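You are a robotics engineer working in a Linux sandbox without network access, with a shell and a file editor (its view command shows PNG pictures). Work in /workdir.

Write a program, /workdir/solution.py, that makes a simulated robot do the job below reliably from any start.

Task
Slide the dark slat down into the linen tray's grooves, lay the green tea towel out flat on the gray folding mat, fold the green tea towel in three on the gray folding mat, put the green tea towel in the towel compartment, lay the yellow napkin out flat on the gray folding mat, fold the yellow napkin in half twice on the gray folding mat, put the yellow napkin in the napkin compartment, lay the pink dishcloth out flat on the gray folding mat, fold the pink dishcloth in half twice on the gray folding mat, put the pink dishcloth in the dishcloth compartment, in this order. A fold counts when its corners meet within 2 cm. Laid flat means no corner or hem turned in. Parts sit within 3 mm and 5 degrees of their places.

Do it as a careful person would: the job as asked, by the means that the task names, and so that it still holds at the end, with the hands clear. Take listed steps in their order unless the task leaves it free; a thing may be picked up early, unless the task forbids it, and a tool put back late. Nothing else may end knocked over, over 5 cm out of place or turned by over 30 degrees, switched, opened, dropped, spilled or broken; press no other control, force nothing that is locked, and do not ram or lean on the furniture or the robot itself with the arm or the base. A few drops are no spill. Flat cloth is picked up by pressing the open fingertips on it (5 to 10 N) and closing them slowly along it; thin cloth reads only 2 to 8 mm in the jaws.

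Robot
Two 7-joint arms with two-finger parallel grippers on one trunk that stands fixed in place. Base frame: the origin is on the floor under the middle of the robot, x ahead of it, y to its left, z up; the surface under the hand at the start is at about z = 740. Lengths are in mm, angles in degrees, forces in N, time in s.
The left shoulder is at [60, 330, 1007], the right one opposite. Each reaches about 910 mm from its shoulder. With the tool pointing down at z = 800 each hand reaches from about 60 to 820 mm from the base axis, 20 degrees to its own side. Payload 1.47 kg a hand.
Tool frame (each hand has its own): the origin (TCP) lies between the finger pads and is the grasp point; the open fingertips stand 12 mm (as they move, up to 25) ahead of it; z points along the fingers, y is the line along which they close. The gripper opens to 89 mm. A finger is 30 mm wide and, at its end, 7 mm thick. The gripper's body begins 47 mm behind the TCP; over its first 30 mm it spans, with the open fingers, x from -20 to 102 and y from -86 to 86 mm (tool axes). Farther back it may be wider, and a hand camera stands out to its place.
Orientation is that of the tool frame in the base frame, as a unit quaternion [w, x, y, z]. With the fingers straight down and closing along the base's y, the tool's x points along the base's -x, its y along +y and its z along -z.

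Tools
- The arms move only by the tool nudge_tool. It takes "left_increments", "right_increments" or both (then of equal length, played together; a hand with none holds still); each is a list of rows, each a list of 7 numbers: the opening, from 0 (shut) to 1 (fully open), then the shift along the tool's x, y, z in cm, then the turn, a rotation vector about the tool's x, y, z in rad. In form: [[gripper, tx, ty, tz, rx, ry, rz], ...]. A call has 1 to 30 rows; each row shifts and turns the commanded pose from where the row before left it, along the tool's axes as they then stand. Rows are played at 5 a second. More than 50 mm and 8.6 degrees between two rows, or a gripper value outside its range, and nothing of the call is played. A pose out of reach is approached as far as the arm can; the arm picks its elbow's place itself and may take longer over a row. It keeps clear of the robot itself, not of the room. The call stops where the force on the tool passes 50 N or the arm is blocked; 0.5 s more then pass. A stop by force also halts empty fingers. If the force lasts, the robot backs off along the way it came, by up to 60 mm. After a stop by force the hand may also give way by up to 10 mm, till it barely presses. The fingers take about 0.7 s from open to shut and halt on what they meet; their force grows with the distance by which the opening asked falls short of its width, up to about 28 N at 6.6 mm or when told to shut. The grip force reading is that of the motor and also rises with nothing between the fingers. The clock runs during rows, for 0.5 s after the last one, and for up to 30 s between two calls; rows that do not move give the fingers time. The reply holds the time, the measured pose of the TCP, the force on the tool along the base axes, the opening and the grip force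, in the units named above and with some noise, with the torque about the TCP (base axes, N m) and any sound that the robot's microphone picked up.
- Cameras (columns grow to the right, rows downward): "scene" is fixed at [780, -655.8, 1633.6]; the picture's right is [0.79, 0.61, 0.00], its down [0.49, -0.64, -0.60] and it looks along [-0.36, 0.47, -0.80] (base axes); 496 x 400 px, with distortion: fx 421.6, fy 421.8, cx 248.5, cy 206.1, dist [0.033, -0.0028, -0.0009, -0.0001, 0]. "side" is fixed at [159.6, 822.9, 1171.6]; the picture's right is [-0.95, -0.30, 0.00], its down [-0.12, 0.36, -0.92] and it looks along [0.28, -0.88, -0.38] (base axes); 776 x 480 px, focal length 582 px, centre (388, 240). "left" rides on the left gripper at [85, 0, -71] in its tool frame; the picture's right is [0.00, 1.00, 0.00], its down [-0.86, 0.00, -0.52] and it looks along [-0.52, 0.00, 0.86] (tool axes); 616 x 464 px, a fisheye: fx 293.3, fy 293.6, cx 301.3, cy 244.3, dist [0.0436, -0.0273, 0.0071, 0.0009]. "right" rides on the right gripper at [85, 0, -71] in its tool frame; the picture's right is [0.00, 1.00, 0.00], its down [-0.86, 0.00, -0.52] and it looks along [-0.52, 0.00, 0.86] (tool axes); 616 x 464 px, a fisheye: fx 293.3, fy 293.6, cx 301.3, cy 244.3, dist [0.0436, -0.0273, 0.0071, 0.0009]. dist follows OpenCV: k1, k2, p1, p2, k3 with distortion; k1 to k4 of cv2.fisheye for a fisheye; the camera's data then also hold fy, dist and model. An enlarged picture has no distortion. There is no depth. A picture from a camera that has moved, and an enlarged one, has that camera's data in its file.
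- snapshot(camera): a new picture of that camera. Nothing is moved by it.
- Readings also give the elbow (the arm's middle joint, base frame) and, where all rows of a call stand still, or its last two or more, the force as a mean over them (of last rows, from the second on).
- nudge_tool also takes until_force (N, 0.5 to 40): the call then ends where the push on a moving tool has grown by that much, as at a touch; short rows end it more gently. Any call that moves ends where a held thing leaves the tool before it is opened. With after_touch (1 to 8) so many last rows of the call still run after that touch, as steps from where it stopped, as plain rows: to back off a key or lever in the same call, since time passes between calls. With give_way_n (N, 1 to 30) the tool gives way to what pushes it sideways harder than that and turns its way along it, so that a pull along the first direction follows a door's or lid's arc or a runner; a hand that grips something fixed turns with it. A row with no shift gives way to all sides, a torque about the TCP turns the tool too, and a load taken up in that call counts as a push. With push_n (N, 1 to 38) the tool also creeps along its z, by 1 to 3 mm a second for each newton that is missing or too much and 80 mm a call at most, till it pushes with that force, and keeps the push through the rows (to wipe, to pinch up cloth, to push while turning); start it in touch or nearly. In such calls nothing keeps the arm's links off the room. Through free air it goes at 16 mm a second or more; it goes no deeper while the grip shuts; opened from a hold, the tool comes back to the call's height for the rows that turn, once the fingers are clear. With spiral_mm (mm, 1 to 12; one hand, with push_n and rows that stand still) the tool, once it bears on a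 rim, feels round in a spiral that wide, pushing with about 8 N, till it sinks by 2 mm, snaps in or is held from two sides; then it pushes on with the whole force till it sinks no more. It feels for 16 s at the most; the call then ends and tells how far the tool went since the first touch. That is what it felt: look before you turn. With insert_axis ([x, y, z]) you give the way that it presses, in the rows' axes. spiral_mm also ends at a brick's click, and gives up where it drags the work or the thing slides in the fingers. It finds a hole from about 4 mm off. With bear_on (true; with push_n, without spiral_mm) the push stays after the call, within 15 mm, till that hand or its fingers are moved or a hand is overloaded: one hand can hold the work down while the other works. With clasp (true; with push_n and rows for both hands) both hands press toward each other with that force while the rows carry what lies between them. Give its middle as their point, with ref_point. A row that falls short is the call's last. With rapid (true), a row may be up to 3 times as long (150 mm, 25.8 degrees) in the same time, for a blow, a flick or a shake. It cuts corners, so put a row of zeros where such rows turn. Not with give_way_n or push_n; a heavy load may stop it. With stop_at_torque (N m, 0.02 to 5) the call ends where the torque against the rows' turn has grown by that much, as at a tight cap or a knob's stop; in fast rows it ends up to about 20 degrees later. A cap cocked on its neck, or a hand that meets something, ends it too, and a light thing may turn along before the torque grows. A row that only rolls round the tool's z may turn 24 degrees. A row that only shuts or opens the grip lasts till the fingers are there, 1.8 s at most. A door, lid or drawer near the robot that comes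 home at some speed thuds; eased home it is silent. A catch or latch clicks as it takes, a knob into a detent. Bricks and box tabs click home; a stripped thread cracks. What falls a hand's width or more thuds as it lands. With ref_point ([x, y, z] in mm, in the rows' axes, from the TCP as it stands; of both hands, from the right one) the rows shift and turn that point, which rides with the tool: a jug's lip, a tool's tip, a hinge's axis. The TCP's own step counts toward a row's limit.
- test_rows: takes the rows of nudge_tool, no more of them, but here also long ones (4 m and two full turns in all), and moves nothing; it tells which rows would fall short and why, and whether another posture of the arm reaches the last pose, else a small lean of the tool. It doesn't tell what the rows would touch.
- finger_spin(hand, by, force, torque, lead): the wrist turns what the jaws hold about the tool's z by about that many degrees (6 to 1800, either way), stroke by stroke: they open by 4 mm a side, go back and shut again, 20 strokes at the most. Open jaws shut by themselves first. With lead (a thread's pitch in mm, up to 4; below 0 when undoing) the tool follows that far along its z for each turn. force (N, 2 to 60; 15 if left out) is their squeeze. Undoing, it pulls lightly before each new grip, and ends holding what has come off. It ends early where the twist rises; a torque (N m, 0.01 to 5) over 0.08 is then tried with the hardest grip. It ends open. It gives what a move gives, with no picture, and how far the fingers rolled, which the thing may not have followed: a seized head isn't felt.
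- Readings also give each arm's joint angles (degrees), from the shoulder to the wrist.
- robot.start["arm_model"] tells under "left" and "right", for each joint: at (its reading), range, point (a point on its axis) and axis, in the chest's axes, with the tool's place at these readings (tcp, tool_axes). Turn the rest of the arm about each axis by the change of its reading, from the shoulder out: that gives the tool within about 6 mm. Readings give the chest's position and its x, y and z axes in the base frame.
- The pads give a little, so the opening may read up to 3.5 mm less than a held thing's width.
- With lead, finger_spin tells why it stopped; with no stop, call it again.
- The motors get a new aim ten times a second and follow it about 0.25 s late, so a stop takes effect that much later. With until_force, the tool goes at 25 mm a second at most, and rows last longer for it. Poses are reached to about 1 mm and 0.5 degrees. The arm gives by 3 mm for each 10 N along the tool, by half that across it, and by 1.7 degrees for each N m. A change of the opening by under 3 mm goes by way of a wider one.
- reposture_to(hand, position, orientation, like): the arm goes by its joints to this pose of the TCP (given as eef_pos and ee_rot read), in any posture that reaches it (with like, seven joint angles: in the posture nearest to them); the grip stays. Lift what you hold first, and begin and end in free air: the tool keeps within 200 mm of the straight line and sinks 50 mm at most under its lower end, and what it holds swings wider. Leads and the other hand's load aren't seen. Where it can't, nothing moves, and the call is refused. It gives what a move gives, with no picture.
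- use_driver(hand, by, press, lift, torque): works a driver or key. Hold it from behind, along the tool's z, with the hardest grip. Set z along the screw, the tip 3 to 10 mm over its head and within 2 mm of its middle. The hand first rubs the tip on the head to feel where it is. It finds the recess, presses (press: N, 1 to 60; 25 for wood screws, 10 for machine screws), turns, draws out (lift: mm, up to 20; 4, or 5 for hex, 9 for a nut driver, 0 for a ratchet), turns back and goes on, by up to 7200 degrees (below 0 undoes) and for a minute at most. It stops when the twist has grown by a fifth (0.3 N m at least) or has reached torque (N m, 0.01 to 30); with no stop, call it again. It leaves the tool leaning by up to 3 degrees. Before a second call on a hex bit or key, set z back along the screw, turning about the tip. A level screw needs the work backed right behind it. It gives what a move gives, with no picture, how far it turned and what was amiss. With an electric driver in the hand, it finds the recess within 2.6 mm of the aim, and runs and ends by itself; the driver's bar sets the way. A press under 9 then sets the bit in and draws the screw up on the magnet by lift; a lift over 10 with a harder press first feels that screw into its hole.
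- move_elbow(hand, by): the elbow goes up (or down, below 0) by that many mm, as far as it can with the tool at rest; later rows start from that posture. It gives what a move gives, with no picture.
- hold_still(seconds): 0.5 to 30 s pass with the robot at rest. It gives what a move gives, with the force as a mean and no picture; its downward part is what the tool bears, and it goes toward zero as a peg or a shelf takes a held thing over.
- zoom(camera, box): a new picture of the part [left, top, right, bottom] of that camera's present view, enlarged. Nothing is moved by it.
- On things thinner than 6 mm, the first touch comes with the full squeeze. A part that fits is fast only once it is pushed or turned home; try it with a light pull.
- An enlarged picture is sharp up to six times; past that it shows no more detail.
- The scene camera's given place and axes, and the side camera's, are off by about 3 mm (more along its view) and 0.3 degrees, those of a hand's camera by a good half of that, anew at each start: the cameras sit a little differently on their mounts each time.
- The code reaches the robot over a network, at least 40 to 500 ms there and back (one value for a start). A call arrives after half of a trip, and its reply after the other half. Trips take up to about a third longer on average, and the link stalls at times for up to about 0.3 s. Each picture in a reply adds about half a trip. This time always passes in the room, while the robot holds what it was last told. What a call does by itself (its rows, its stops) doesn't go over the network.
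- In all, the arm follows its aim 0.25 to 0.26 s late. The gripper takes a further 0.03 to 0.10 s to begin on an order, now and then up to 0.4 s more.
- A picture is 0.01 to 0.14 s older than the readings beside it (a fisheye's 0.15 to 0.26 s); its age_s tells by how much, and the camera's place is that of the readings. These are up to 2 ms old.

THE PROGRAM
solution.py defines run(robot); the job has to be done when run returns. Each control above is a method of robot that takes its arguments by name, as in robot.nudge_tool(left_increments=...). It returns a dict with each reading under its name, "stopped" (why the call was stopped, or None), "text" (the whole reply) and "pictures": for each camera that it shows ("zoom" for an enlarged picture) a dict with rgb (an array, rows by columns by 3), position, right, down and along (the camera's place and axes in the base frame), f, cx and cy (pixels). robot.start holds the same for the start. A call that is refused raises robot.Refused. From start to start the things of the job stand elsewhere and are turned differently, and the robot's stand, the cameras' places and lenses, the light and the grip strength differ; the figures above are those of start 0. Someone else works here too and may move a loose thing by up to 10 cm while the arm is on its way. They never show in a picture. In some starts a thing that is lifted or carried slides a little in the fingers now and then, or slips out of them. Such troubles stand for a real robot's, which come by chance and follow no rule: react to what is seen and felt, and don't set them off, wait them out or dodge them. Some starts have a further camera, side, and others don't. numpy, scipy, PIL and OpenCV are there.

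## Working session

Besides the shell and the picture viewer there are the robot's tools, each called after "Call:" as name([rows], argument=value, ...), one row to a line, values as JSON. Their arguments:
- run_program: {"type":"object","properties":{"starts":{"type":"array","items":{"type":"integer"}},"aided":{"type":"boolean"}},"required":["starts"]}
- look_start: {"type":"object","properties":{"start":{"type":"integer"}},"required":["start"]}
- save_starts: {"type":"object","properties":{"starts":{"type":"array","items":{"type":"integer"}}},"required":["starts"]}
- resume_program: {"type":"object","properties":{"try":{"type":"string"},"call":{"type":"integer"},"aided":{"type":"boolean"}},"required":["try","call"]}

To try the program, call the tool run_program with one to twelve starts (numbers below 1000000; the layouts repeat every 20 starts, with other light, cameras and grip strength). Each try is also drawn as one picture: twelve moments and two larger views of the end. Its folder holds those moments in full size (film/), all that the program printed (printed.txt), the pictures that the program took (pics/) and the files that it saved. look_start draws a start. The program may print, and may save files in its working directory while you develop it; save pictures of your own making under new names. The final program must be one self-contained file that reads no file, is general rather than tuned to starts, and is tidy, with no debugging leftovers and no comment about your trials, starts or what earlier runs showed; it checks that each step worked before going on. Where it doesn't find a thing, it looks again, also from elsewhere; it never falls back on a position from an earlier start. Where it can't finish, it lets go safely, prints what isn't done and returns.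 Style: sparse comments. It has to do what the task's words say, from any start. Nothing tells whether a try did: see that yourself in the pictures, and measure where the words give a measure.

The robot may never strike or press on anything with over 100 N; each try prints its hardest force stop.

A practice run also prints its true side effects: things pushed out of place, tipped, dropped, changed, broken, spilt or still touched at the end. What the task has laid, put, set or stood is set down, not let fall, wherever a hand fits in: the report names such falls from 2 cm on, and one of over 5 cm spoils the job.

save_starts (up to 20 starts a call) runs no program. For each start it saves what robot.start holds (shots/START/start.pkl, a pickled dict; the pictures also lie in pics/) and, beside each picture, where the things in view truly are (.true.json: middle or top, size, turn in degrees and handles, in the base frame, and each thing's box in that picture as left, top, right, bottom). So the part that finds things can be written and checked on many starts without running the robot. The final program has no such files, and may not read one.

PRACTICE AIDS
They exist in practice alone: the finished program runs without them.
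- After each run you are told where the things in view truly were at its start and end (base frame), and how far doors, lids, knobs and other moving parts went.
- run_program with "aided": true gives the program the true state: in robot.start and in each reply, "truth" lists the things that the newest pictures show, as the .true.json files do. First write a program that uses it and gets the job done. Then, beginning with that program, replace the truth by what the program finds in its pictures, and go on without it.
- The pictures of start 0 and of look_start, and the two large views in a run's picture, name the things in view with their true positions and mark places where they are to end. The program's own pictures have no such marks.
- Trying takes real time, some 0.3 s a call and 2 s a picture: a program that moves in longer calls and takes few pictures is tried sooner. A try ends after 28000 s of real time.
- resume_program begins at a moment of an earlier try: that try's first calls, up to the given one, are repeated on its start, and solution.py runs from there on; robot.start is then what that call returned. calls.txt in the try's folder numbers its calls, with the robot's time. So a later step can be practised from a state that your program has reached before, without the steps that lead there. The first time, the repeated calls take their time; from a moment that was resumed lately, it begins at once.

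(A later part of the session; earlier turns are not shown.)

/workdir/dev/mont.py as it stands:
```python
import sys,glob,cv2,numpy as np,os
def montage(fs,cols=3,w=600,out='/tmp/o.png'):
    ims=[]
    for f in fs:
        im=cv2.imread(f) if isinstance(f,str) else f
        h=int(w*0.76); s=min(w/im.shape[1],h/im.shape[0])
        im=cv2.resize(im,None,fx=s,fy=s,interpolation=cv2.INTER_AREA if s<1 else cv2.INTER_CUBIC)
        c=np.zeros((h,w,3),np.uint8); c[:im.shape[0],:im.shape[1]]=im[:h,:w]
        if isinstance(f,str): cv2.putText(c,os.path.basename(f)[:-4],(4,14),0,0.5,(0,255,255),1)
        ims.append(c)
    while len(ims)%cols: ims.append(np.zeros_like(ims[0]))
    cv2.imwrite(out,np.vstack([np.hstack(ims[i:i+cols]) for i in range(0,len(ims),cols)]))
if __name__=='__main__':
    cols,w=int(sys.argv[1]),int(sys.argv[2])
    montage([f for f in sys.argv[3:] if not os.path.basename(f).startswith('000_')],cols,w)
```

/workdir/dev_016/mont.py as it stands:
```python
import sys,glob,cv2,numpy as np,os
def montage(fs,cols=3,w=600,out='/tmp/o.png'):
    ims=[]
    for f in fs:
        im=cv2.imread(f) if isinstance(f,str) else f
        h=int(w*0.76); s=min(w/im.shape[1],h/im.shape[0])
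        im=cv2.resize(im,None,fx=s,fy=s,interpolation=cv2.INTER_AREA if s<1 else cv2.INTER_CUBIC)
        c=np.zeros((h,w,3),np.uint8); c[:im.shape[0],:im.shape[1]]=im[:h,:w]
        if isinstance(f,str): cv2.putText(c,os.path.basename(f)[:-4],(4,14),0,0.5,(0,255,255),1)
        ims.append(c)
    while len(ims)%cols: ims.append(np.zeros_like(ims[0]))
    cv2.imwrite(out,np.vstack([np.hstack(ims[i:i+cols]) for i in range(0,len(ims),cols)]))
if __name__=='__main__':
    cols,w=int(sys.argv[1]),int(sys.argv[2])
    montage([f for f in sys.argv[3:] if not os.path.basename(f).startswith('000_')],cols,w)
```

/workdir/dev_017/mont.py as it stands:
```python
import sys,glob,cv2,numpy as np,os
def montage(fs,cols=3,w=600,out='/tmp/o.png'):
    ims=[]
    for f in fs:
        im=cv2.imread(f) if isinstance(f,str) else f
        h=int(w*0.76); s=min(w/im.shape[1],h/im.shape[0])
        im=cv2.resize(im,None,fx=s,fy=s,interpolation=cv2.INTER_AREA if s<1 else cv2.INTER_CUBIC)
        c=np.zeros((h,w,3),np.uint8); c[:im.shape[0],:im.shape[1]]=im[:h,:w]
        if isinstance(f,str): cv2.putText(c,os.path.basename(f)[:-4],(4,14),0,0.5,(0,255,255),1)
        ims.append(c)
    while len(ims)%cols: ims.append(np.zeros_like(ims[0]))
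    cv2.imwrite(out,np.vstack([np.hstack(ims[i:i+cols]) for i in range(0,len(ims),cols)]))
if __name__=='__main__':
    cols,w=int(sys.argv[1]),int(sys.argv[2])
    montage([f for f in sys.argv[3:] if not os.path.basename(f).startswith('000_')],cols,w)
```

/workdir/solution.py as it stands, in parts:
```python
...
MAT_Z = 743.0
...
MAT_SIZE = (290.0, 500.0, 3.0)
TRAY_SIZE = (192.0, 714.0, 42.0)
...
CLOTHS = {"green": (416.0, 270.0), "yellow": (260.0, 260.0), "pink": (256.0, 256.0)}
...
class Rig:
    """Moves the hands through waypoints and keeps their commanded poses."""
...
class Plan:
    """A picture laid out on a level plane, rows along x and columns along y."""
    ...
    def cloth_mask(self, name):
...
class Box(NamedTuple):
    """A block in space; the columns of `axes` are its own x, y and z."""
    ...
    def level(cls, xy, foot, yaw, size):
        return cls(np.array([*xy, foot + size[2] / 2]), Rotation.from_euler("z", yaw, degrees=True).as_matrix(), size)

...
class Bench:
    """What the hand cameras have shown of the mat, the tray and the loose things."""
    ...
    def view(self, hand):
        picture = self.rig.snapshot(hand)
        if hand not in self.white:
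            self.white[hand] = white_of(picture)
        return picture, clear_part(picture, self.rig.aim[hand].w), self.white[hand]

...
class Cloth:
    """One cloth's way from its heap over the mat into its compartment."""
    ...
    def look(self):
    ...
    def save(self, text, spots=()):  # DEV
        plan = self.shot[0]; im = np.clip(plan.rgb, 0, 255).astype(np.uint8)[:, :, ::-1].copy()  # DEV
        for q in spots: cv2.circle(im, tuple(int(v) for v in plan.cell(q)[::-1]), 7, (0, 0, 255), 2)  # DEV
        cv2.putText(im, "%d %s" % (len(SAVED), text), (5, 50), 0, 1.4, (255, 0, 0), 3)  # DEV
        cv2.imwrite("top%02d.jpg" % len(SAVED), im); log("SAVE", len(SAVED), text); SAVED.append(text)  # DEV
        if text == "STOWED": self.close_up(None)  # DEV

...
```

```bash
cd /workdir; cat dev/p2_see.py; cat dev/lib.py dev/crop.py dev/tops.py dev/vars.py dev/t.py
```

```text
def project(picture, points):
    """Pixels of a hand camera's fisheye picture at which these points show."""
    d = np.asarray(points, float) - picture["position"]
    x, y, z = d @ picture["right"], d @ picture["down"], d @ picture["along"]
    r = np.hypot(x, y) + 1e-9
    t = np.arctan2(r, z)
    scale = t * (1 + sum(k * np.minimum(t, 1.3) ** (2 * i + 2) for i, k in enumerate(picture["dist"]))) / r
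    return np.stack([picture["f"] * x * scale + picture["cx"], picture["fy"] * y * scale + picture["cy"]], -1)


def clear_part(picture, width):
    """The pixels of a hand camera that neither the gripper nor the lens's rim hides."""
    rows, cols = picture["rgb"].shape[:2]
    v, u = np.mgrid[:rows, :cols]
    u, v = np.abs(u - picture["cx"]), v - picture["cy"]
    gap = 1.25 * width
    finger = (v > 22 + 0.2 * width) & (u > gap - 12 - 0.3 * np.clip(v - 40, 0, 60)) & (u < gap + 45 + 0.9 * (v - 22))
    return (~finger & (v < 150) & (np.hypot(u, v) < 318)).astype(np.uint8)


class Plan:
    """A picture laid out on a level plane, rows along x and columns along y."""

    def __init__(self, view, centre, size, z, res=1.0):
        picture, clear, white = view
        self.origin, self.res, self.z = np.subtract(centre[:2], np.divide(size, 2)), res, z
        self.eye = np.array(picture["position"], float)
        rows, cols = (math.ceil(side / res / 4) for side in size)
        coarse = np.moveaxis(np.mgrid[:rows, :cols], 0, -1) * 4 + 1.5
        points = np.dstack([self.place(coarse), np.full((rows, cols), z)])
        uv = cv2.resize(project(picture, points).astype(np.float32), (cols * 4, rows * 4))
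        self.rgb = cv2.remap(picture["rgb"], uv, None, cv2.INTER_CUBIC).astype(np.float32) / white
        self.seen = cv2.remap(clear, uv, None, cv2.INTER_NEAREST) > 0
        level = np.log(cv2.GaussianBlur(self.rgb, (0, 0), 0.8) + 4)
        self.red, self.blue = level[..., 0] - level[..., 1], level[..., 2] - level[..., 1]
        self.light = np.exp(level[..., 1]) - 4

    def place(self, cells):
        return self.origin + np.asarray(cells, float) * self.res

    def cell(self, points):
        return (np.asarray(points, float) - self.origin) / self.res

    def sample(self, layer, points):
        cells = np.moveaxis(self.cell(points), -1, 0)
        return ndimage.map_coordinates(np.asarray(layer, np.float32), cells, order=1)

    def grid(self):
        return self.place(np.moveaxis(np.mgrid[:self.seen.shape[0], :self.seen.shape[1]], 0, -1))

    def colour(self, name):
        """Pixels surely of that colour, and pixels that may be."""
        r, b = self.red, self.blue
        if name == "green":
            sure, maybe = (r < -0.15) & (b < -0.15), r + 0.45 * b < -0.085
            maybe &= r < 0.035
        elif name == "yellow":
            sure, maybe = (b < -0.75) & (r < -0.36 * b), (b < -0.38) & (r < -0.42 * b)
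        else:
            sure, maybe = (r > 0.25) & (b > -0.15), (r + 0.5 * b > 0.09) & (b > -0.2)
        return sure & self.seen & (self.light > 12), maybe & self.seen

    def likeness(self, name):
        """From -1 to 1, how much each cell looks like that thing; 0 where it may be hidden."""
        r, b = self.red, self.blue
        dark_wood = np.minimum(r + 0.55 * b - 0.105, -0.08 - b) / 0.04
        cloth = np.any([self.colour(c)[0] for c in CLOTHS], axis=0)
        if name == "slat":
            level, hidden = dark_wood, (self.light < 22) & (np.hypot(r, b) < 0.2)
        elif name == "tray":
            level, hidden = np.minimum(r - 0.17, -0.33 - b) / 0.08, cloth | (dark_wood > 0.6)
        else:
            level, hidden = np.minimum(b + 0.055, 0.1 - np.abs(r)) / 0.04, cloth
        return np.clip(level, -1, 1) * (self.seen & ~hidden)

    def patches(self, name, least):
        """The places of the cells of each patch of at least that area that looks like the thing."""
        mask = cv2.GaussianBlur(self.likeness(name).astype(np.float32), (0, 0), 1.2 / self.res) > 0.15
        labels, count = ndimage.label(mask)
        sizes = np.bincount(labels.ravel())[1:] * self.res ** 2
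        return [self.place(np.argwhere(labels == i + 1)) for i in np.argsort(-sizes) if sizes[i] >= least]

    def shadow(self, points):
        """Where points in space show on the plane."""
        d = np.asarray(points, float) - self.eye
        return self.eye[:2] + d[..., :2] * (self.z - self.eye[2]) / np.minimum(d[..., 2:], -5.0)

    def cloth_mask(self, name):
        sure, maybe = self.colour(name)
        disc = lambda mm: cv2.getStructuringElement(cv2.MORPH_ELLIPSE, (int(mm / self.res) | 1,) * 2)
        sure = cv2.morphologyEx(sure.astype(np.uint8), cv2.MORPH_OPEN, disc(3))
        mask = ((maybe & (cv2.dilate(sure, disc(33)) > 0)) | (sure > 0)).astype(np.uint8)
        mask = cv2.morphologyEx(cv2.morphologyEx(mask, cv2.MORPH_CLOSE, disc(5)), cv2.MORPH_OPEN, disc(3))
        labels, count = ndimage.label(mask)
        if not count:
            return mask > 0
        weight = ndimage.sum(sure, labels, range(1, count + 1))
        return ndimage.binary_fill_holes(labels == 1 + np.argmax(weight)) & (weight.max() * self.res ** 2 > 300)


class Tip(NamedTuple):
    """A point of a cloth's outline, with the directions and straight lengths of its two edges."""
    at: np.ndarray
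    angle: float
    inward: np.ndarray
    edges: tuple
    runs: tuple
    index: int

    @property
    def squareness(self):
        """From 0 to 1, how much it looks like a free corner of the cloth."""
        return math.exp(-((self.angle - 90) / 22) ** 2) * min(1, min(self.runs) / 50)


class Shape:
    """A cloth's outline as seen from above, a point every millimetre."""

    def __init__(self, plan, mask):
        self.plan, self.mask = plan, mask
        self.area = mask.sum() * plan.res ** 2
        self.centre = plan.place(ndimage.center_of_mass(mask))
        self.whole = bool(plan.seen[ndimage.binary_dilation(mask, iterations=3)].all()
                          and not (mask[[0, -1]].any() or mask[:, [0, -1]].any()))
        line = max(cv2.findContours(mask.astype(np.uint8), cv2.RETR_EXTERNAL, cv2.CHAIN_APPROX_NONE)[0], key=len)
        line = ndimage.gaussian_filter1d(plan.place(line[:, 0, ::-1]), 1.5, axis=0, mode="wrap")
        if cv2.contourArea(line.astype(np.float32), True) < 0:
            line = line[::-1]
        line = np.vstack([line, line[:1]])
        along = np.r_[0, np.cumsum(np.linalg.norm(np.diff(line, axis=0), axis=1))]
        self.line = np.stack([np.interp(np.arange(int(along[-1])), along, line[:, i]) for i in (0, 1)], 1)
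        self.tips, self.quad = self.find_tips(), Quad(self.line)
        other = ((plan.red > 0.16) | (plan.red < -0.1)) & plan.seen & ~ndimage.binary_dilation(mask, iterations=4)
        self.room = ndimage.distance_transform_edt(~ndimage.binary_opening(other, iterations=2)) * plan.res
        level = cv2.GaussianBlur(np.log(plan.light + 4), (0, 0), 1.0)
        self.slope = np.gradient(level) * ndimage.binary_erosion(mask, iterations=5)

    def weave(self, a, b, inward):
        """Up to 1, how well the pattern follows the line from a to b, on its inner side and in its worse half."""
        points = np.linspace(a, b, 120)[:, None] + np.arange(10, 50, 2)[:, None] * inward
        slope = self.plan.sample(self.slope[0], points) + 1j * self.plan.sample(self.slope[1], points)
        turned = (np.abs(slope) * np.exp(4j * (np.angle(slope) - math.radians(bearing(b - a))))).reshape(2, -1)
        return float((turned.real.sum(1) / (np.abs(turned).sum(1) + 1e-9)).min())

    def edge(self, way):
        """The middle of the side that faces that way, its outward direction and the length behind it."""
        c = self.quad.facing(way)
        out, middle = -perp(unit(c[1] - c[0])), (c[0] + c[1]) / 2
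        near = self.line[np.abs((self.line - middle) @ perp(out)) < 16]
        return middle + out * ((near - middle) @ out).max(), out, (dist(c[0], c[3]) + dist(c[1], c[2])) / 2

    def span(self, first, last):
        way = 1 if last >= first else -1
        return self.line[np.arange(first, last + way, way) % len(self.line)]

    def run(self, index, way):
        """How far the outline goes on nearly straight."""
        for length in range(20, len(self.line) // 2, 5):
            part = self.span(index + 3 * way, index + length * way)
            if np.abs((part - part[0]) @ perp(unit(part[-1] - part[0]))).max() > 2.5 + 0.035 * length:
                break
        return length - 5

    def find_tips(self):
        ahead, back = np.roll(self.line, -16, 0) - self.line, np.roll(self.line, 16, 0) - self.line
        cross = ahead[:, 0] * back[:, 1] - ahead[:, 1] * back[:, 0]
        angle = np.degrees(np.arctan2(cross, (ahead * back).sum(1))) % 360
        tips = []
        for i in np.flatnonzero((angle == ndimage.minimum_filter1d(angle, 31, mode="wrap")) & (angle < 150)):
            runs = self.run(i, 1), self.run(i, -1)
            lines = []
            for way, length in zip((1, -1), runs):
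                part = self.span(i + 4 * way, i + min(length, 45) * way)
                axis = np.linalg.svd(part - part.mean(0))[2][0]
                lines.append((part.mean(0), axis * np.sign(axis @ (part[-1] - part[0]))))
            (p, a), (q, b) = lines
            at = p + a * ((q - p) @ perp(b)) / (a @ perp(b) + 1e-9)
            at = self.line[i] + unit(at - self.line[i]) * min(dist(at, self.line[i]), 4.0)
            opening = (bearing(b) - bearing(a)) % 360
            tips.append(Tip(at, opening, heading(bearing(a) + opening / 2), (a, b), runs, int(i)))
        return tips


def white_of(picture):
    """The camera's colour cast, from the mat: the bluest of the large gray areas in view."""
    rgb = cv2.blur(picture["rgb"], (5, 5))[:280:3, 100:-100:3].reshape(-1, 3).astype(float) + 4
    tint = np.log(rgb[:, [0, 2]] / rgb[:, [1]])
    tint = tint[(np.linalg.norm(tint, axis=1) < 0.28) & (rgb[:, 1] > 40) & (rgb[:, 1] < 135)]
    if len(tint) < 200:
        return np.ones(3, np.float32)
    centre = np.median(tint[np.argsort(tint[:, 0] - 2 * tint[:, 1])[:max(200, len(tint) // 4)]], axis=0)
    for _ in range(3):
        centre = np.median(tint[np.linalg.norm(tint - centre, axis=1) < 0.04], axis=0)
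    return np.exp([centre[0], 0.0, centre[1]]).astype(np.float32)


class Quad:
    """The four straight sides that fit an outline best, corners counter-clockwise."""

    def __init__(self, line):
        self.corners = cv2.boxPoints(cv2.minAreaRect(line.astype(np.float32))).astype(float)
        if cv2.contourArea(self.corners.astype(np.float32), True) < 0:
            self.corners = self.corners[::-1]
        for band in (30, 14, 8):
            sides = []
            for a, b in zip(self.corners, np.roll(self.corners, -1, 0)):
                along, across = (line - a) @ unit(b - a) / dist(a, b), (line - a) @ perp(unit(b - a))
                part = line[(along > 0.08) & (along < 0.92) & (np.abs(across) < band)]
                part = part if len(part) > 20 else np.array([a, b])
                sides.append((part.mean(0), np.linalg.svd(part - part.mean(0), full_matrices=False)[2][0]))
            self.corners = np.array([p + a * ((q - p) @ perp(b)) / (a @ perp(b) + 1e-9)
                                     for (p, a), (q, b) in zip(np.roll(np.array(sides), 1, 0), sides)])
        self.centre = self.corners.mean(0)
        self.sides = np.roll(self.corners, -1, 0) - self.corners
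        self.lengths = np.linalg.norm(self.sides, axis=1)
        rim = np.linspace(self.corners, self.corners + self.sides, 40, axis=1)
        self.gaps = np.linalg.norm(rim[:, :, None] - line[::2], axis=3).min(2)  # from along each side to the outline
        self.misfit = float(self.gaps.max())

    def facing(self, way):
        """Corners (front right, front left, back left, back right) seen along that bearing."""
        first = int(np.argmax(self.sides @ heading(way + 90) / self.lengths))
        return np.roll(self.corners, -first, 0)


CORNERS = np.array(list(itertools.product((-0.5, 0.5), repeat=3)))
EDGES = np.array([(i, i | bit) for i in range(8) for bit in (1, 2, 4) if not i & bit])


class Box(NamedTuple):
    """A block in space; the columns of `axes` are its own x, y and z."""
    centre: np.ndarray
    axes: np.ndarray
    size: tuple

    @classmethod
    def level(cls, xy, foot, yaw, size):
        return cls(np.array([*xy, foot + size[2] / 2]), Rotation.from_euler("z", yaw, degrees=True).as_matrix(), size)

    @property
    def xy(self):
        return self.centre[:2]

    @property
    def yaw(self):
        return bearing(self.axes[:, 0])

    def at(self, x=0.0, y=0.0, z=0.0):
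        return self.centre + self.axes @ [x, y, z]

    def local(self, xy):
        return (np.asarray(xy, float) - self.xy) @ self.axes[:2, :2]

    def covers(self, xy, margin=0.0):
        return (np.abs(self.local(xy)) < np.array(self.size[:2]) / 2 + margin).all(-1)

    def corners(self):
        return self.centre + (CORNERS * self.size) @ self.axes.T

    def moved(self, step):
        """Shifted (mm) and turned (degrees) along and about its own axes."""
        turn = cv2.Rodrigues(np.radians(np.asarray(step[3:], float)))[0]
        return Box(self.at(*step[:3]), self.axes @ turn, self.size)

    def summed(self, plan, sums):
        """The sum of a layer over the block's silhouette, from the layer's running sums along its rows."""
        a, b = plan.cell(plan.shadow(self.corners()))[EDGES.T]
        first, last = min(a[:, 0].min(), b[:, 0].min()), max(a[:, 0].max(), b[:, 0].max())
        rows = first + (last - first) * np.linspace(0.004, 0.996, 125)
        t = (rows[:, None] - a[:, 0]) / (b[:, 0] - a[:, 0] + 1e-9)
        cols, on = a[:, 1] + t * (b[:, 1] - a[:, 1]) + 0.5, (t >= 0) & (t <= 1)
        ends = np.r_[np.where(on, cols, 1e6).min(1), np.where(on, cols, -1e6).max(1)]
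        value = ndimage.map_coordinates(sums, [np.r_[rows, rows] + 1, ends], order=1, mode="nearest")
        return (value[125:] - value[:125]).mean() * (last - first) * plan.res ** 2

    def fitted(self, plans, name, spread, rounds=2):
        """The nearby pose whose silhouettes match best, and how well, from 0 to 1; `spread` frees the six moves."""
        running = lambda layer: np.cumsum(np.pad(layer, 1), axis=1, dtype=np.float32)
        layers = [p.likeness(name) for p in plans]
        sums, free, box = [running(layer) for layer in layers], np.diag(spread)[np.flatnonzero(spread)], self
        score = lambda b, tables=sums: sum(b.summed(p, t) for p, t in zip(plans, tables))
        for k in range(rounds):
            simplex = np.vstack([np.zeros(len(free)), np.eye(len(free))]) * (-0.4) ** k
            best = optimize.minimize(lambda x: -score(box.moved(x @ free)), simplex[0], method="Nelder-Mead",
                                     bounds=[(-6, 6)] * len(free),
                                     options=dict(initial_simplex=simplex, xatol=0.01, fatol=0.5, maxfev=400))
            box = box.moved(best.x @ free)
        wider = box._replace(size=tuple(s + 10 for s in box.size))
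        alike, seen = [running(layer > 0) for layer in layers], [running(layer != 0) for layer in layers]
        inside = score(box, alike)
        return box, inside / max(score(wider, alike) + score(box, seen) - inside, 0.3 * box.size[0] * box.size[1])
import os,sys,json,glob,pickle
sys.path.insert(0,'/workdir/dev')
os.chdir('/tmp')
src=''.join(open(f).read() for f in sorted(glob.glob('/workdir/dev/p[0-9]_*.py')))
exec(compile(src,'all','exec'))
os.chdir('/workdir')
from cam import load, ortho
from mont import montage
np.set_printoptions(precision=2,suppress=True,linewidth=200)
def draw(shape,crop=None,scale=1.0):
    p=shape.plan; im=np.clip(p.rgb,0,255).astype(np.uint8)[:,:,::-1].copy()
    im=(255*(im/255)**.8).astype(np.uint8)
    im[~p.seen]//=2
    P=lambda q:tuple(int(round(v)) for v in p.cell(q)[::-1])
    for q in shape.line[::3]: im[P(q)[1]%im.shape[0],P(q)[0]%im.shape[1]]=(255,0,255)
    for t in shape.tips:
        cv2.circle(im,P(t.at),3,(0,0,255),1); cv2.putText(im,'%d'%t.angle,P(t.at-t.inward*14),0,0.4,(255,255,0),1)
    return im
def show(plan,name,boxes=()):
    l=plan.likeness(name); im=np.clip(plan.rgb,0,255).astype(np.uint8)[:,:,::-1].copy(); g=cv2.cvtColor((l*127+128).astype(np.uint8),cv2.COLOR_GRAY2BGR)
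    for b in boxes:
        c=plan.cell(plan.shadow(b.corners()))[:,::-1]
        for i,j in EDGES:
            for x in (im,g): cv2.line(x,tuple((c[i]*16).astype(int).tolist()),tuple((c[j]*16).astype(int).tolist()),(0,0,255),1,cv2.LINE_AA,4)
    return np.vstack([im,g])
def hs(ims):
    H=max(i.shape[0] for i in ims); return np.hstack([np.pad(i,((0,H-i.shape[0]),(0,4),(0,0))) for i in ims])
import sys,cv2,numpy as np
# crop.py run cols scale s:k,k,k ...
run,cols,sc=sys.argv[1],int(sys.argv[2]),float(sys.argv[3]); ims=[]
x0,x1=(220,570) if len(sys.argv)<5 or not sys.argv[4].startswith('w') else (100,620)
for a in sys.argv[4:]:
    if a=='w': continue
    s,ks=a.split(':')
    for k in ks.split(','):
        im=cv2.imread(f'/workdir/runs/{run}_start{s}/top{int(k):02d}.jpg')[25:375,x0:x1]
        im=np.clip(im*(190/np.percentile(im.max(2),85)),0,255).astype(np.uint8)
        im=cv2.resize(im,None,fx=sc,fy=sc,interpolation=cv2.INTER_AREA); cv2.putText(im,f'{s} {k}',(5,im.shape[0]-8),0,0.6,(0,255,255),2); ims.append(im)
while len(ims)%cols: ims.append(ims[0]*0)
cv2.imwrite('/tmp/o.png',np.vstack([np.hstack(ims[i:i+cols]) for i in range(0,len(ims),cols)]))
import sys,glob,cv2,numpy as np
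# usage: tops.py run width starts...
run,w=sys.argv[1],int(sys.argv[2]); rows=[]
for s in sys.argv[3:]:
    fs=sorted(glob.glob(f'/workdir/runs/{run}_start{s}/top*.jpg'))
    ims=[cv2.imread(f) for f in fs]; ims=[cv2.resize(i[10:400],(w,int(w*390/680)),interpolation=cv2.INTER_AREA) for i in ims]
    if ims: cv2.putText(ims[0],s,(5,ims[0].shape[0]-8),0,0.7,(0,0,255),2); rows+=[np.hstack(ims[k:k+1900//w]) for k in range(0,len(ims),1900//w)]
W=max(r.shape[1] for r in rows)
cv2.imwrite('/tmp/o.png',np.vstack([np.pad(r,((0,2),(0,W-r.shape[1]),(0,0))) for r in rows]))
import pickle,glob,numpy as np,re
src=open('/workdir/dev/p8_run.py').read(); lines=[l.strip() for l in src.split('\n') if l.strip().startswith(('rng =','pick =','VAR.update'))]
for f in sorted(glob.glob('/workdir/shots/*/start.pkl'),key=lambda f:int(f.split('/')[-2])):
    class R: start=pickle.load(open(f,'rb'))
    g=dict(np=np,robot=R,VAR={},CLOTHS=['green','yellow','pink'],log=lambda *a:None); exec('\n'.join(lines),g)
    print(f.split('/')[-2],*g['VAR'].values(),end=' | ')
import sys,os,glob,traceback; sys.path.insert(0,'/workdir/dev'); os.makedirs('/tmp/mk',exist_ok=True); os.chdir('/tmp/mk')
from mock import *
src=''.join(open(f).read() for f in sorted(glob.glob('/workdir/dev/p[0-9]_*.py')))
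Mock.zoom=lambda s,camera,box:{'pictures':{'zoom':{'rgb':np.zeros((4,4,3),np.uint8)}}}
a,b=int(sys.argv[1]),int(sys.argv[2])
for idx in range(a,b):
    rng=np.random.default_rng(idx)
    name='GYK'[idx%3]; n={'G':'green','Y':'yellow','K':'pink'}[name]
    heap={'G':rect((374,-418),110,170,10),'Y':rect((387,293),120,170,30),'K':rect((540,346),80,170,0)}[name]
    def blob():
        k=rng.integers(3,8); t=np.sort(rng.uniform(0,6.28,k)); r=rng.uniform(70,190,k)
        return np.c_[400+rng.normal(0,25)+0.75*r*np.cos(t),-70+rng.normal(0,40)+r*np.sin(t)]
    cone=[[[390,-250],[310,0],[480,120],[500,-40]] if idx%2 else rect((400,-70),240,200,25*idx)]
    if idx>=6: cone+=[blob() for _ in range(3)]
    c=np.array([400,-70])+(rng.normal(0,8,2) if idx>=6 else 0); y=rng.normal(0,4)
    L={'Y':260,'K':256}.get(name)
    seq=[heap]+cone+([rect(c,250,416,y),rect(c,270,416,y),rect((400,-70),270,416,2),rect((400,60),270,140),rect((652,-314),140,270)] if name=='G' else [rect(c,L,235,y),rect(c,L,L,y),rect((400,-70),L,L,3),rect((400,-40),130,L,0),rect((400,-70),130,130),rect((652,-53 if name=='Y' else 131),130,130)])
    g={}; exec(src.replace('{"green": jobs[1:], "yellow": jobs[2:], "pink": jobs[:1:-1]}[VAR["cloth"]]','jobs[1:]'),g); m=Mock(idx%20,[[(n,p)] for p in seq]); m.t=31
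    def survey(self): self.tray=g['Box'].level((652,-130),740,0,g['TRAY_SIZE']); self.mat=g['Box'].level((401,-70),740,0,g['MAT_SIZE'])
    g['Bench'].survey=survey; g['Bench'].recheck_tray=lambda s,v:None; g['Slat'].install=lambda s:True
    g['CLOTHS']={n:g['CLOTHS'][n]}
    oplan=g['Rig'].plan
    def plan(self,*a):
        c=oplan(self,*a)
        for h,ps in c.items():
            j=max(abs(g['wrist_turn'](h,p.xy,p.yaw)) for p in ps[1:]); st=max(g['stretch_of'](h,p) for p in ps[1:])
            if j>160 or st>645: print('  LIMIT',idx,h,round(j),round(st),np.round(ps[-1]),[f.name for f in traceback.extract_stack()[-6:-2]])
        return c
    g['Rig'].plan=plan
    try: g['run'](m)
    except Exception: traceback.print_exc(limit=-3)
    print('==',idx,n,round(m.t),m.k,len(seq),g['SAVED'])
```

```bash
cd /workdir; nproc; for d in runs/018_start*; do echo "$d $(grep -h '^VAR' $d/log.txt | cut -c5-140)"; grep -h '^STATE' $d/log.txt | awk '{printf "%s@%s ", substr($3,1,1), $4}'; echo; done; ls runs/ | sed 's/_start.*//' | uniq -c; head -5 runs/018_start8/calls.txt | cut -c1-200
```

```text
2
runs/018_start1 {'cloth': 'green', 'flap': 20, 'ridge': 44, 'bite': ('shove', 36), 'pleat': 36, 'sweep': 12.0}
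N@10 N@43 N@70 N@101 N@126 N@157 N@184 N@219 N@247 N@275 N@304 N@330 N@355 N@386 N@413 
runs/018_start11 {'cloth': 'pink', 'flap': 20, 'ridge': 56, 'bite': ('top', 50), 'pleat': 36, 'sweep': 12.0}
N@14 N@45 N@73 N@99 N@114 0@141 1@163 N@188 N@216 N@242 N@268 N@294 0@319 1@342 N@366 N@392 N@423 
runs/018_start12 {'cloth': 'pink', 'flap': 10, 'ridge': 44, 'bite': ('top', 50), 'pleat': 36, 'sweep': 9.5}
N@8 N@32 N@54 0@76 1@92 N@112 N@136 N@158 N@180 0@203 N@218 N@241 N@262 0@286 1@303 N@323 N@343 N@367 0@388 N@409 
runs/018_start13 {'cloth': 'green', 'flap': 10, 'ridge': 44, 'bite': ('shove', 36), 'pleat': 36, 'sweep': 9.5}
N@8 N@34 N@62 N@83 N@106 N@128 N@150 N@175 N@198 0@220 1@237 N@267 N@288 0@318 1@336 N@363 N@387 N@412 
runs/018_start15 {'cloth': 'green', 'flap': 20, 'ridge': 56, 'bite': ('shove', 36), 'pleat': 50, 'sweep': 12.0}
N@12 N@42 N@68 N@94 0@119 1@138 N@237 N@266 N@291 N@315 N@338 N@364 N@402 
runs/018_start19 {'cloth': 'green', 'flap': 10, 'ridge': 56, 'bite': ('top', 50), 'pleat': 36, 'sweep': 9.5}
N@7 N@34 N@55 N@77 N@99 N@121 N@146 N@167 N@194 N@214 N@241 N@264 N@286 N@308 N@330 N@340 N@361 N@383 N@404 
runs/018_start2 {'cloth': 'yellow', 'flap': 20, 'ridge': 44, 'bite': ('top', 50), 'pleat': 50, 'sweep': 12.0}
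N@12 N@38 0@64 N@82 N@106 N@130 0@154 N@174 N@194 N@216 0@239 1@258 N@279 N@303 N@330 N@355 N@384 N@406 
runs/018_start34 {'cloth': 'yellow', 'flap': 10, 'ridge': 44, 'bite': ('top', 50), 'pleat': 50, 'sweep': 9.5}
N@9 N@37 N@61 N@89 N@113 0@136 1@154 N@176 N@205 N@230 N@255 N@289 N@315 N@345 N@370 N@400 0@427 
runs/018_start38 {'cloth': 'pink', 'flap': 10, 'ridge': 56, 'bite': ('shove', 36), 'pleat': 36, 'sweep': 9.5}
N@7 N@32 N@55 N@77 N@97 N@119 N@139 0@160 1@177 2@199 N@224 N@245 N@267 N@290 N@313 N@333 N@354 0@381 1@399 N@420 
runs/018_start39 {'cloth': 'yellow', 'flap': 20, 'ridge': 44, 'bite': ('shove', 36), 'pleat': 50, 'sweep': 12.0}
N@7 N@33 N@55 N@77 N@97 N@125 N@147 N@167 0@191 1@210 2@232 N@259 N@283 N@311 N@341 N@371 N@393 N@423 
runs/018_start45 {'cloth': 'pink', 'flap': 20, 'ridge': 56, 'bite': ('shove', 36), 'pleat': 36, 'sweep': 12.0}
N@11 N@39 N@60 N@83 N@111 N@136 N@159 N@172 0@193 1@211 N@235 N@263 N@284 N@310 N@330 N@357 N@380 N@402 
runs/018_start8 {'cloth': 'yellow', 'flap': 10, 'ridge': 56, 'bite': ('shove', 36), 'pleat': 36, 'sweep': 9.5}
N@8 N@36 N@62 N@86 N@109 N@134 N@167 N@190 N@216 0@241 1@267 2@290 N@316 N@342 N@364 N@391 N@418 
      1 002
      1 003
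      3 004
     12 005
     12 006
      1 007
      1 008
      1 009
     12 010
     12 011
     12 012
     10 013
      8 014
     10 016
     12 017
     12 018
1 3.0 s nudge_tool
2 3.2 s snapshot
3 3.6 s snapshot
4 6.0 s nudge_tool
5 6.2 s snapshot
```

```bash
cd /workdir; for s in 8 39 38 45; do echo "== $s"; grep -A9 'SAVE.*shove' runs/018_start$s/log.txt | cut -c1-150 | head -12; done; sed -n '/def stow/,/def save/p' dev_016/p7_cloth.py
```

```text
== 8
SAVE 10 shove 36
  268.9 n4 r [400, -164, 835, -177, 0, 4, 41] err [-4.6, 2.7, 0.8, -0.1] F [0.5, 0.2, -0.3] w 41.2 q [37, -10, -12, 147, 3, 41, 20] 
  271.1 n7 r [400, -164, 745, -177, 0, 4, 41] err [-2.2, 1.2, -0.5, -0.1] F [-0.0, -0.4, 1.3] w 41.4 q [37, 6, -11, 150, 12, 24, 12] 
  272.4 n3 r [400, -164, 743, -177, 0, 4, 41] err [-2.1, 1.3, 1.3, -0.3] F [-3.3, -0.5, 6.1] w 41.4 q [37, 6, -11, 149, 12, 24, 12] 
PRESS [('right', np.float64(6.1))]
  274.5 n7 r [399, -142, 743, -177, 0, 4, 0] err [0.9, 0.6, 1.1, -0.4] F [0.2, -2.2, 5.6] w 4.1 q [39, 8, -10, 148, 12, 24, 15] 
PINCH [('right', 4.1)]
  276.4 n6 r [391, 10, 949, -177, 0, 0, 0] err [-0.9, -2.1, 0.2, 0.1] F [0.2, -0.4, -0.2] w 4.1 q [47, 0, -1, 115, 0, 64, 42] 
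  278.3 n6 r [402, -199, 995, -180, 0, 0, 0] err [1.5, -0.7, -0.0, -0.1] F [1.0, 0.2, 0.5] w 4.1 q [40, -22, -16, 129, -6, 72, 27] 
  281.4 n12 r [402, 90, 765, -180, 0, 0, 0] err [0.2, 1.1, -1.8, 0.0] F [-0.3, 0.7, 0.1] w 4.1 q [54, 28, -4, 111, 2, 41, 49] 
== 39
SAVE 9 shove 36
  211.9 n4 r [389, -149, 835, -180, 0, 4, 41] err [2.8, 2.0, 0.8, -0.2] F [0.0, 0.4, -0.2] w 41.0 q [34, -9, -6, 146, 4, 41, 25] 
  213.8 n7 r [389, -149, 745, -180, 0, 4, 41] err [0.7, 0.4, 1.3, -0.2] F [0.2, 0.1, 0.1] w 41.0 q [34, 5, -5, 150, 10, 23, 20] 
  215.0 n3 r [389, -149, 743, -180, 0, 4, 41] err [-0.2, 0.8, 1.7, -0.2] F [0.1, -0.3, 0.0] w 41.0 q [34, 6, -5, 150, 10, 23, 20] 
  216.1 n3 r [389, -149, 741, -180, 0, 4, 41] err [0.2, 1.2, 3.3, -0.2] F [-2.0, -0.8, 5.0] w 41.0 q [34, 6, -5, 150, 9, 23, 20] 
PRESS [('right', np.float64(5.0))]
  218.1 n7 r [389, -127, 741, -180, 0, 4, 0] err [2.0, 1.4, 3.5, 0.0] F [1.0, -2.1, 4.4] w 3.1 q [35, 7, -4, 148, 10, 23, 23] 
PINCH [('right', 3.1)]
  219.9 n6 r [390, 20, 944, -180, 0, 0, 0] err [1.5, 0.8, -0.0, -0.1] F [0.2, 0.1, 0.6] w 3.1 q [43, 2, 4, 114, 0, 64, 48] 
  221.6 n6 r [400, -193, 989, -180, 0, 0, 0] err [-0.8, 2.0, 1.4, -0.2] F [-0.4, 0.4, -0.4] w 3.1 q [36, -22, -12, 130, -5, 71, 27] 
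== 38
SAVE 8 shove 36
  179.0 n4 r [407, -154, 835, -177, 0, 4, 41] err [-3.0, 1.6, 1.0, 0.1] F [-0.5, 0.3, 1.2] w 40.8 q [83, -13, -58, 144, -11, 42, 31] 
  181.0 n7 r [407, -154, 745, -177, 0, 4, 41] err [-0.2, 0.1, 0.8, 0.1] F [0.1, 0.1, 0.3] w 40.8 q [83, 14, -54, 146, 32, 28, -2] 
  182.2 n3 r [407, -154, 743, -177, 0, 4, 41] err [-0.4, 0.1, 1.4, -0.0] F [-1.7, -0.4, 2.7] w 40.8 q [83, 14, -54, 146, 32, 28, -2] 
PRESS [('right', np.float64(2.7))]
  184.2 n7 r [406, -132, 742, -177, 0, 4, 0] err [1.7, -0.6, 2.7, 0.2] F [0.4, -2.1, 5.1] w 3.5 q [83, 15, -52, 144, 34, 28, 0] 
PINCH [('right', 3.5)]
  186.0 n6 r [399, 11, 938, -177, 0, 0, 0] err [-1.6, 0.4, -0.5, -0.2] F [0.0, 0.4, 0.5] w 2.8 q [106, 5, -62, 115, 5, 63, 39] 
  187.9 n6 r [402, -192, 982, -180, 0, 0, 0] err [0.7, -0.9, 1.3, 0.0] F [0.7, 0.7, -0.7] w 2.8 q [86, -37, -51, 129, -28, 78, 48] 
  191.0 n12 r [401, 85, 765, -180, 0, 0, 0] err [0.4, 0.3, 1.2, 0.1] F [-0.6, 1.0, 0.0] w 2.8 q [93, 37, -47, 110, 36, 48, 26] 
--
SAVE 18 shove 36
== 45
SAVE 9 shove 36
  212.6 n4 r [397, -153, 835, -181, 0, 4, 41] err [-1.9, -0.7, 7.3, 0.1] F [-0.2, 0.8, -0.4] w 40.9 q [-32, -18, 58, 145, 26, 46, 7] 
  214.7 n7 r [397, -153, 745, -181, 0, 4, 41] err [1.1, -4.7, 3.7, 0.1] F [0.3, 0.1, -0.1] w 40.9 q [-36, 11, 58, 149, -14, 24, 36] 
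  215.9 n3 r [397, -153, 743, -181, 0, 4, 41] err [1.1, -3.4, 3.8, 0.1] F [0.3, 0.0, -0.1] w 40.9 q [-35, 12, 57, 149, -16, 24, 37] 
  217.1 n3 r [397, -153, 741, -181, 0, 4, 41] err [1.0, -3.7, 3.5, 0.1] F [-0.1, -0.3, 1.6] w 40.9 q [-34, 12, 56, 149, -17, 24, 38] 
  218.3 n3 r [397, -153, 739, -181, 0, 4, 41] err [1.0, -3.4, 5.1, -0.0] F [-5.0, -2.3, 10.4] w 41.4 q [-33, 12, 56, 148, -18, 24, 39] 
PRESS [('right', np.float64(10.4))]
  220.4 n7 r [398, -131, 741, -181, 0, 4, 0] err [2.9, -3.1, 4.6, -0.0] F [0.1, -3.3, 6.2] w 8.5 q [-28, 14, 54, 146, -20, 25, 43] 
PINCH [('right', 8.5)]
  222.3 n6 r [399, 10, 937, -181, 0, 0, 0] err [3.4, -3.5, 5.3, -0.0] F [0.7, -0.3, -0.2] w 8.5 q [-23, 7, 70, 114, -7, 64, 50] 
    def stow(self, shape):
        box = self.bench.compartment(self.name)
        hand = "left" if box.xy[1] > 60 else "right"
        if self.oblong:
            side, way, overlap, layers, lead = self.mat.yaw + 180, box.yaw - 90 * self.bench.slat_end, VAR["to"], 3, 40
        else:
            side, way, overlap, layers, lead = self.mat.yaw + 90, box.yaw, VAR["so"], 4, VAR["lead"]
        ahead = heading(way)
        hold, hang = self.take_edge(shape, side, hand, overlap, layers, (box.xy, way))
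        at = lambda centre, height: hold.poses(centre, TRAY_FLOOR + height, way)
        end = box.xy + ahead * (hang - overlap) / 2
        start = end - ahead * (hang + lead)
        self.rig.go(track(hold.poses(self.rig.aim[hand].xy, TRAY_FLOOR + hang + 70, hold.way), at(start, hang + 70)), rest=1)
        self.fingers.check([hand])
        self.place = box.xy
        self.rig.go(track(at(start + ahead * lead * 0.45, hang + 6), at(end - ahead * 30, 45), at(end, 10)), step=25)
        self.fingers.smooth_open([hand], way, overlap, layers)

    def save(self, text, spots=()):  # DEV
```

```bash
cd /workdir; ls runs/018_start*/near*; python3 dev/mont.py 4 450 runs/018_start8/near11_fold.jpg runs/018_start39/near10_fold.jpg runs/018_start38/near09_fold.jpg runs/018_start15/near0*_fold.jpg
```

```text
runs/018_start13/near10_fold.jpg
runs/018_start13/near14_fold.jpg
runs/018_start15/near05_fold.jpg
runs/018_start38/near09_fold.jpg
runs/018_start39/near10_fold.jpg
runs/018_start8/near11_fold.jpg
```

View /tmp/o.png

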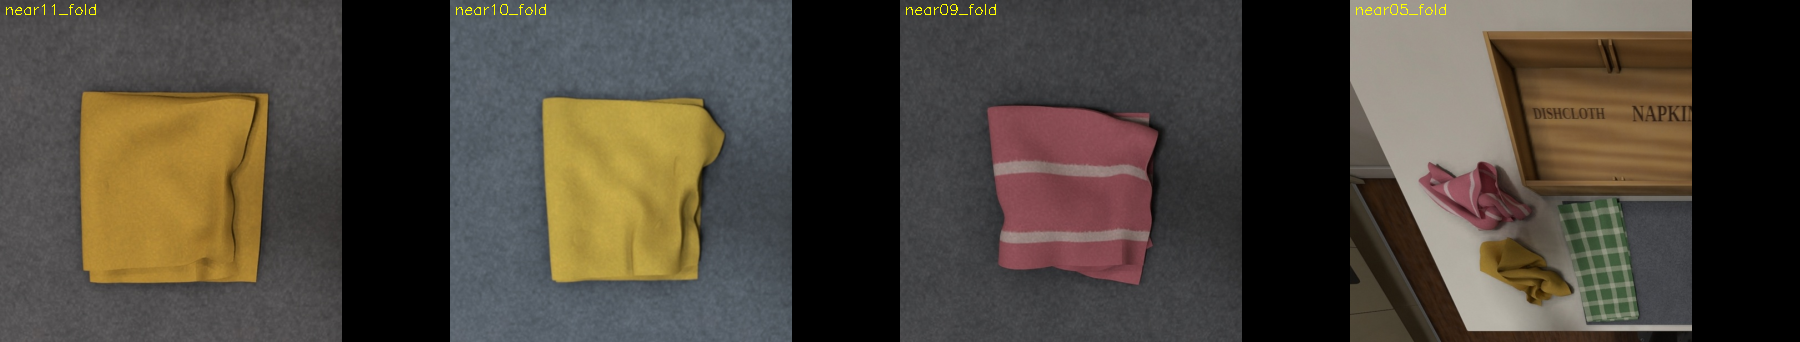

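```bash
cd /workdir; cp -r dev dev_018; awk '$2>86 && $2<93' runs/018_start12/calls.txt; echo; awk '$2>132 && $2<139' runs/018_start15/calls.txt; grep -B6 'STATE pink 1 92' runs/018_start12/log.txt | cut -c1-100; grep -B6 'STATE green 1 138' runs/018_start15/log.txt | cut -c1-100
mkdir -p exp; cat > exp/build.sh <<'E'
#!/bin/bash
# exp/build.sh file : library parts + an experiment's run()
cd /workdir; cat dev/p[0-7]_*.py exp/common.py $1 > solution.py; python3 -c "import ast;ast.parse(open('solution.py').read())"
E
chmod +x exp/build.sh
cat > exp/common.py <<'E'


SAVED, VAR, DEV_LIMIT = [], dict(flap=10, sweep=9.5, ridge=56, bite=("shove", 36), pleat=36), 1e9


def setup(robot):
    rig = Rig(robot)
    bench = Bench(rig)
    bench.tray = Box.level((652, -130), 740, 0, TRAY_SIZE); bench.mat = Box.level((401, -70), 740, 0, MAT_SIZE)
    return rig, bench


def which(bench):
    hand = "left" if bench.rig.aim["left"].z > bench.rig.aim["right"].z else "right"
    plan = Plan(bench.view(hand), bench.mat.xy, (290, 500), MAT_Z)
    return max(CLOTHS, key=lambda n: plan.cloth_mask(n).sum())
E
cat > exp/e0.py <<'E'


def run(robot):
    rig, bench = setup(robot)
    cloth = Cloth(bench, which(bench)); cloth.place = bench.mat.xy
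    shape = cloth.look(); cloth.save("x")
    print(cloth.name, shape.quad.lengths.round(), shape.quad.misfit, shape.quad.centre.round())
E
exp/build.sh exp/e0.py
```

```text
50 88.3 s nudge_tool
51 90.2 s nudge_tool
52 92.5 s nudge_tool
53 92.6 s snapshot

58 132.8 s nudge_tool
59 135.7 s nudge_tool
60 137.9 s nudge_tool
61 138.2 s snapshot
62 138.8 s zoom
  88.3 n8 l [441, 67, 752, 90, 0, -6, 0] err [-1.1, -0.1, 0.6, -0.6] F [-1.7, 0.7, 0.1] w 4.8 q [66,
  90.2 n7 l [477, 67, 831, 90, 0, -6, 24] err [-2.2, -1.7, 1.4, -0.6] F [0.6, -0.3, -1.0] w 24.1 q [
  92.5 n7 r [329, -69, 1040, -180, 12, 0, 89] err [-0.3, 1.3, 3.0, -0.3] F [-0.1, -0.9, 0.2] w 88.7 
LOOK pink area 31219.0 True [113. 254. 131. 253.] misfit 7.0 [4. 1. 4. 6.] [394. -42.] yaw 0
TRAY [ 0.5 -3.6] 0.1 0.99
EXCESS 1 [  0.2 -13.6   1.7   5. ]
STATE pink 1 92
  132.8 n8 l [286, 149, 751, 180, -5, 4, 0] err [1.5, -1.2, 3.1, -0.0] F [2.2, -0.6, 5.7] w 2.3 q [2
  135.7 n7 l [286, 185, 832, 180, -5, 4, 24] err [-1.3, 0.3, -1.0, 0.1] F [-0.5, 0.2, -0.1] w 23.9 q
  137.9 n7 r [328, -70, 1040, -180, 12, 0, 89] err [2.6, -0.3, 0.1, 0.1] F [-0.6, 0.9, -0.2] w 88.9 
LOOK green area 41080.0 True [148. 283. 144. 276.] misfit 9.5 [ 2.  7. 10.  2.] [404. 111.] yaw 3
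TRAY [2.8 1.7] 0.1 0.99
EXCESS 1 [ 6.5  9.9 14.1  6.6]
STATE green 1 138
```

Call:
resume_program(try="018_start12", call=52)

```text
start 12: the program ran to its end; ended at 93 s after 3 calls; force stops 0; side effects: none; picture: runs/019_start12/film.png
truly, at the start (base frame, mm): dark slat middle [479.0, -466.0, 773.0], turned -20.0 degrees; green tea towel middle [374.0, -418.0, 758.0]; gray folding mat top [401.0, -70.0, 743.0], turned -90.0 degrees; towel compartment top [652.0, -314.0, 746.0], turned -90.0 degrees; yellow napkin middle [387.0, 293.0, 759.0]; napkin compartment top [652.0, -53.0, 746.0], turned -90.0 degrees; pink dishcloth middle [541.0, 346.0, 756.0]; dishcloth compartment top [652.0, 131.0, 746.0], turned -90.0 degrees; linen tray middle [652.0, -130.0, 761.0], turned -90.0 degrees; slat stand middle [479.0, -466.0, 751.0], turned -20.0 degrees
truly, at the end (base frame, mm): dark slat middle [479.0, -466.0, 773.0], turned -20.0 degrees; green tea towel middle [374.0, -418.0, 758.0]; gray folding mat top [401.0, -70.0, 743.0], turned -90.0 degrees; towel compartment top [652.0, -314.0, 746.0], turned -90.0 degrees; yellow napkin middle [387.0, 293.0, 759.0]; napkin compartment top [652.0, -53.0, 746.0], turned -90.0 degrees; pink dishcloth middle [393.0, -35.0, 747.0]; dishcloth compartment top [652.0, 131.0, 746.0], turned -90.0 degrees
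pink [250. 123. 260. 141.] 9.692968455287607 [391. -32.]
```

Call:
resume_program(try="018_start15", call=60)

```text
start 15: the program ran to its end; ended at 141 s after 5 calls; force stops 0; side effects: none; picture: runs/020_start15/film.png
truly, at the start (base frame, mm): dark slat middle [489.0, -475.0, 773.0], turned 33.0 degrees; green tea towel middle [374.0, -418.0, 758.0]; gray folding mat top [401.0, -70.0, 743.0], turned -90.0 degrees; towel compartment top [652.0, -314.0, 746.0], turned -90.0 degrees; yellow napkin middle [387.0, 293.0, 759.0]; napkin compartment top [652.0, -53.0, 746.0], turned -90.0 degrees; pink dishcloth middle [540.0, 346.0, 756.0]; dishcloth compartment top [652.0, 131.0, 746.0], turned -90.0 degrees; linen tray middle [652.0, -130.0, 761.0], turned -90.0 degrees; slat stand middle [489.0, -475.0, 751.0], turned 33.0 degrees
truly, at the end (base frame, mm): dark slat middle [489.0, -475.0, 773.0], turned 33.0 degrees; green tea towel middle [379.0, 259.0, 754.0]; gray folding mat top [401.0, -70.0, 743.0], turned -90.0 degrees; towel compartment top [652.0, -314.0, 746.0], turned -90.0 degrees; yellow napkin middle [415.0, 296.0, 751.0]; napkin compartment top [652.0, -53.0, 746.0], turned -90.0 degrees; pink dishcloth middle [544.0, 373.0, 755.0]; dishcloth compartment top [652.0, 131.0, 746.0], turned -90.0 degrees; slat stand middle [489.0, -475.0, 751.0], turned 33.0 degrees; linen tray middle [652.0, -130.0, 761.0], turned -90.0 degrees
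green [325.  88. 284. 104.] 18.8914441394703 [369. 256.]
```

```bash
cd /workdir; ls -ld --time-style=full-iso runs/019* runs/020* runs/021* 2>/dev/null
```

```text
drwxr-xr-x 4 agent agent 4096 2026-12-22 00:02:13.885267482 +0000 runs/019_start12
drwxr-xr-x 4 agent agent 4096 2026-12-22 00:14:43.957293332 +0000 runs/020_start15
```

```bash
cd /workdir; ls runs/019_start12 runs/019_start12/pics; cp runs/019_start12/top00.jpg /tmp/o.jpg; cat runs/019_start12/log.txt | cut -c1-200; tail -5 runs/019_start12/calls.txt
```

```text
runs/019_start12:
calls.txt
film
film.png
log.txt
pics
printed.txt
solution.py
top00.jpg

runs/019_start12/pics:
068_right.json
068_right.png
071_right.json
071_right.png
  93.3 n2 r [331, -70, 1040, -180, 12, 0, 89] err [0.9, -0.3, 0.0, 0.3] F [-0.3, -0.3, 0.5] w 88.9 q [72, -29, -18, 129, -19, 73, 60] | l [400, 290, 980, 180, 0, 0, 24] err [-0.1, -0.4, 0.9, 0.1] F [0
LOOK pink area 33686.0 True [250. 123. 260. 141.] misfit 9.7 [ 8.  9. 10.  5.] [391. -32.] yaw 6
TRAY [ 1.8 -0.5] 0.0 0.99
SAVE 0 x
51 90.1 s nudge_tool
52 92.2 s nudge_tool
53 92.2 s snapshot
54 93.3 s nudge_tool
55 93.4 s snapshot
```

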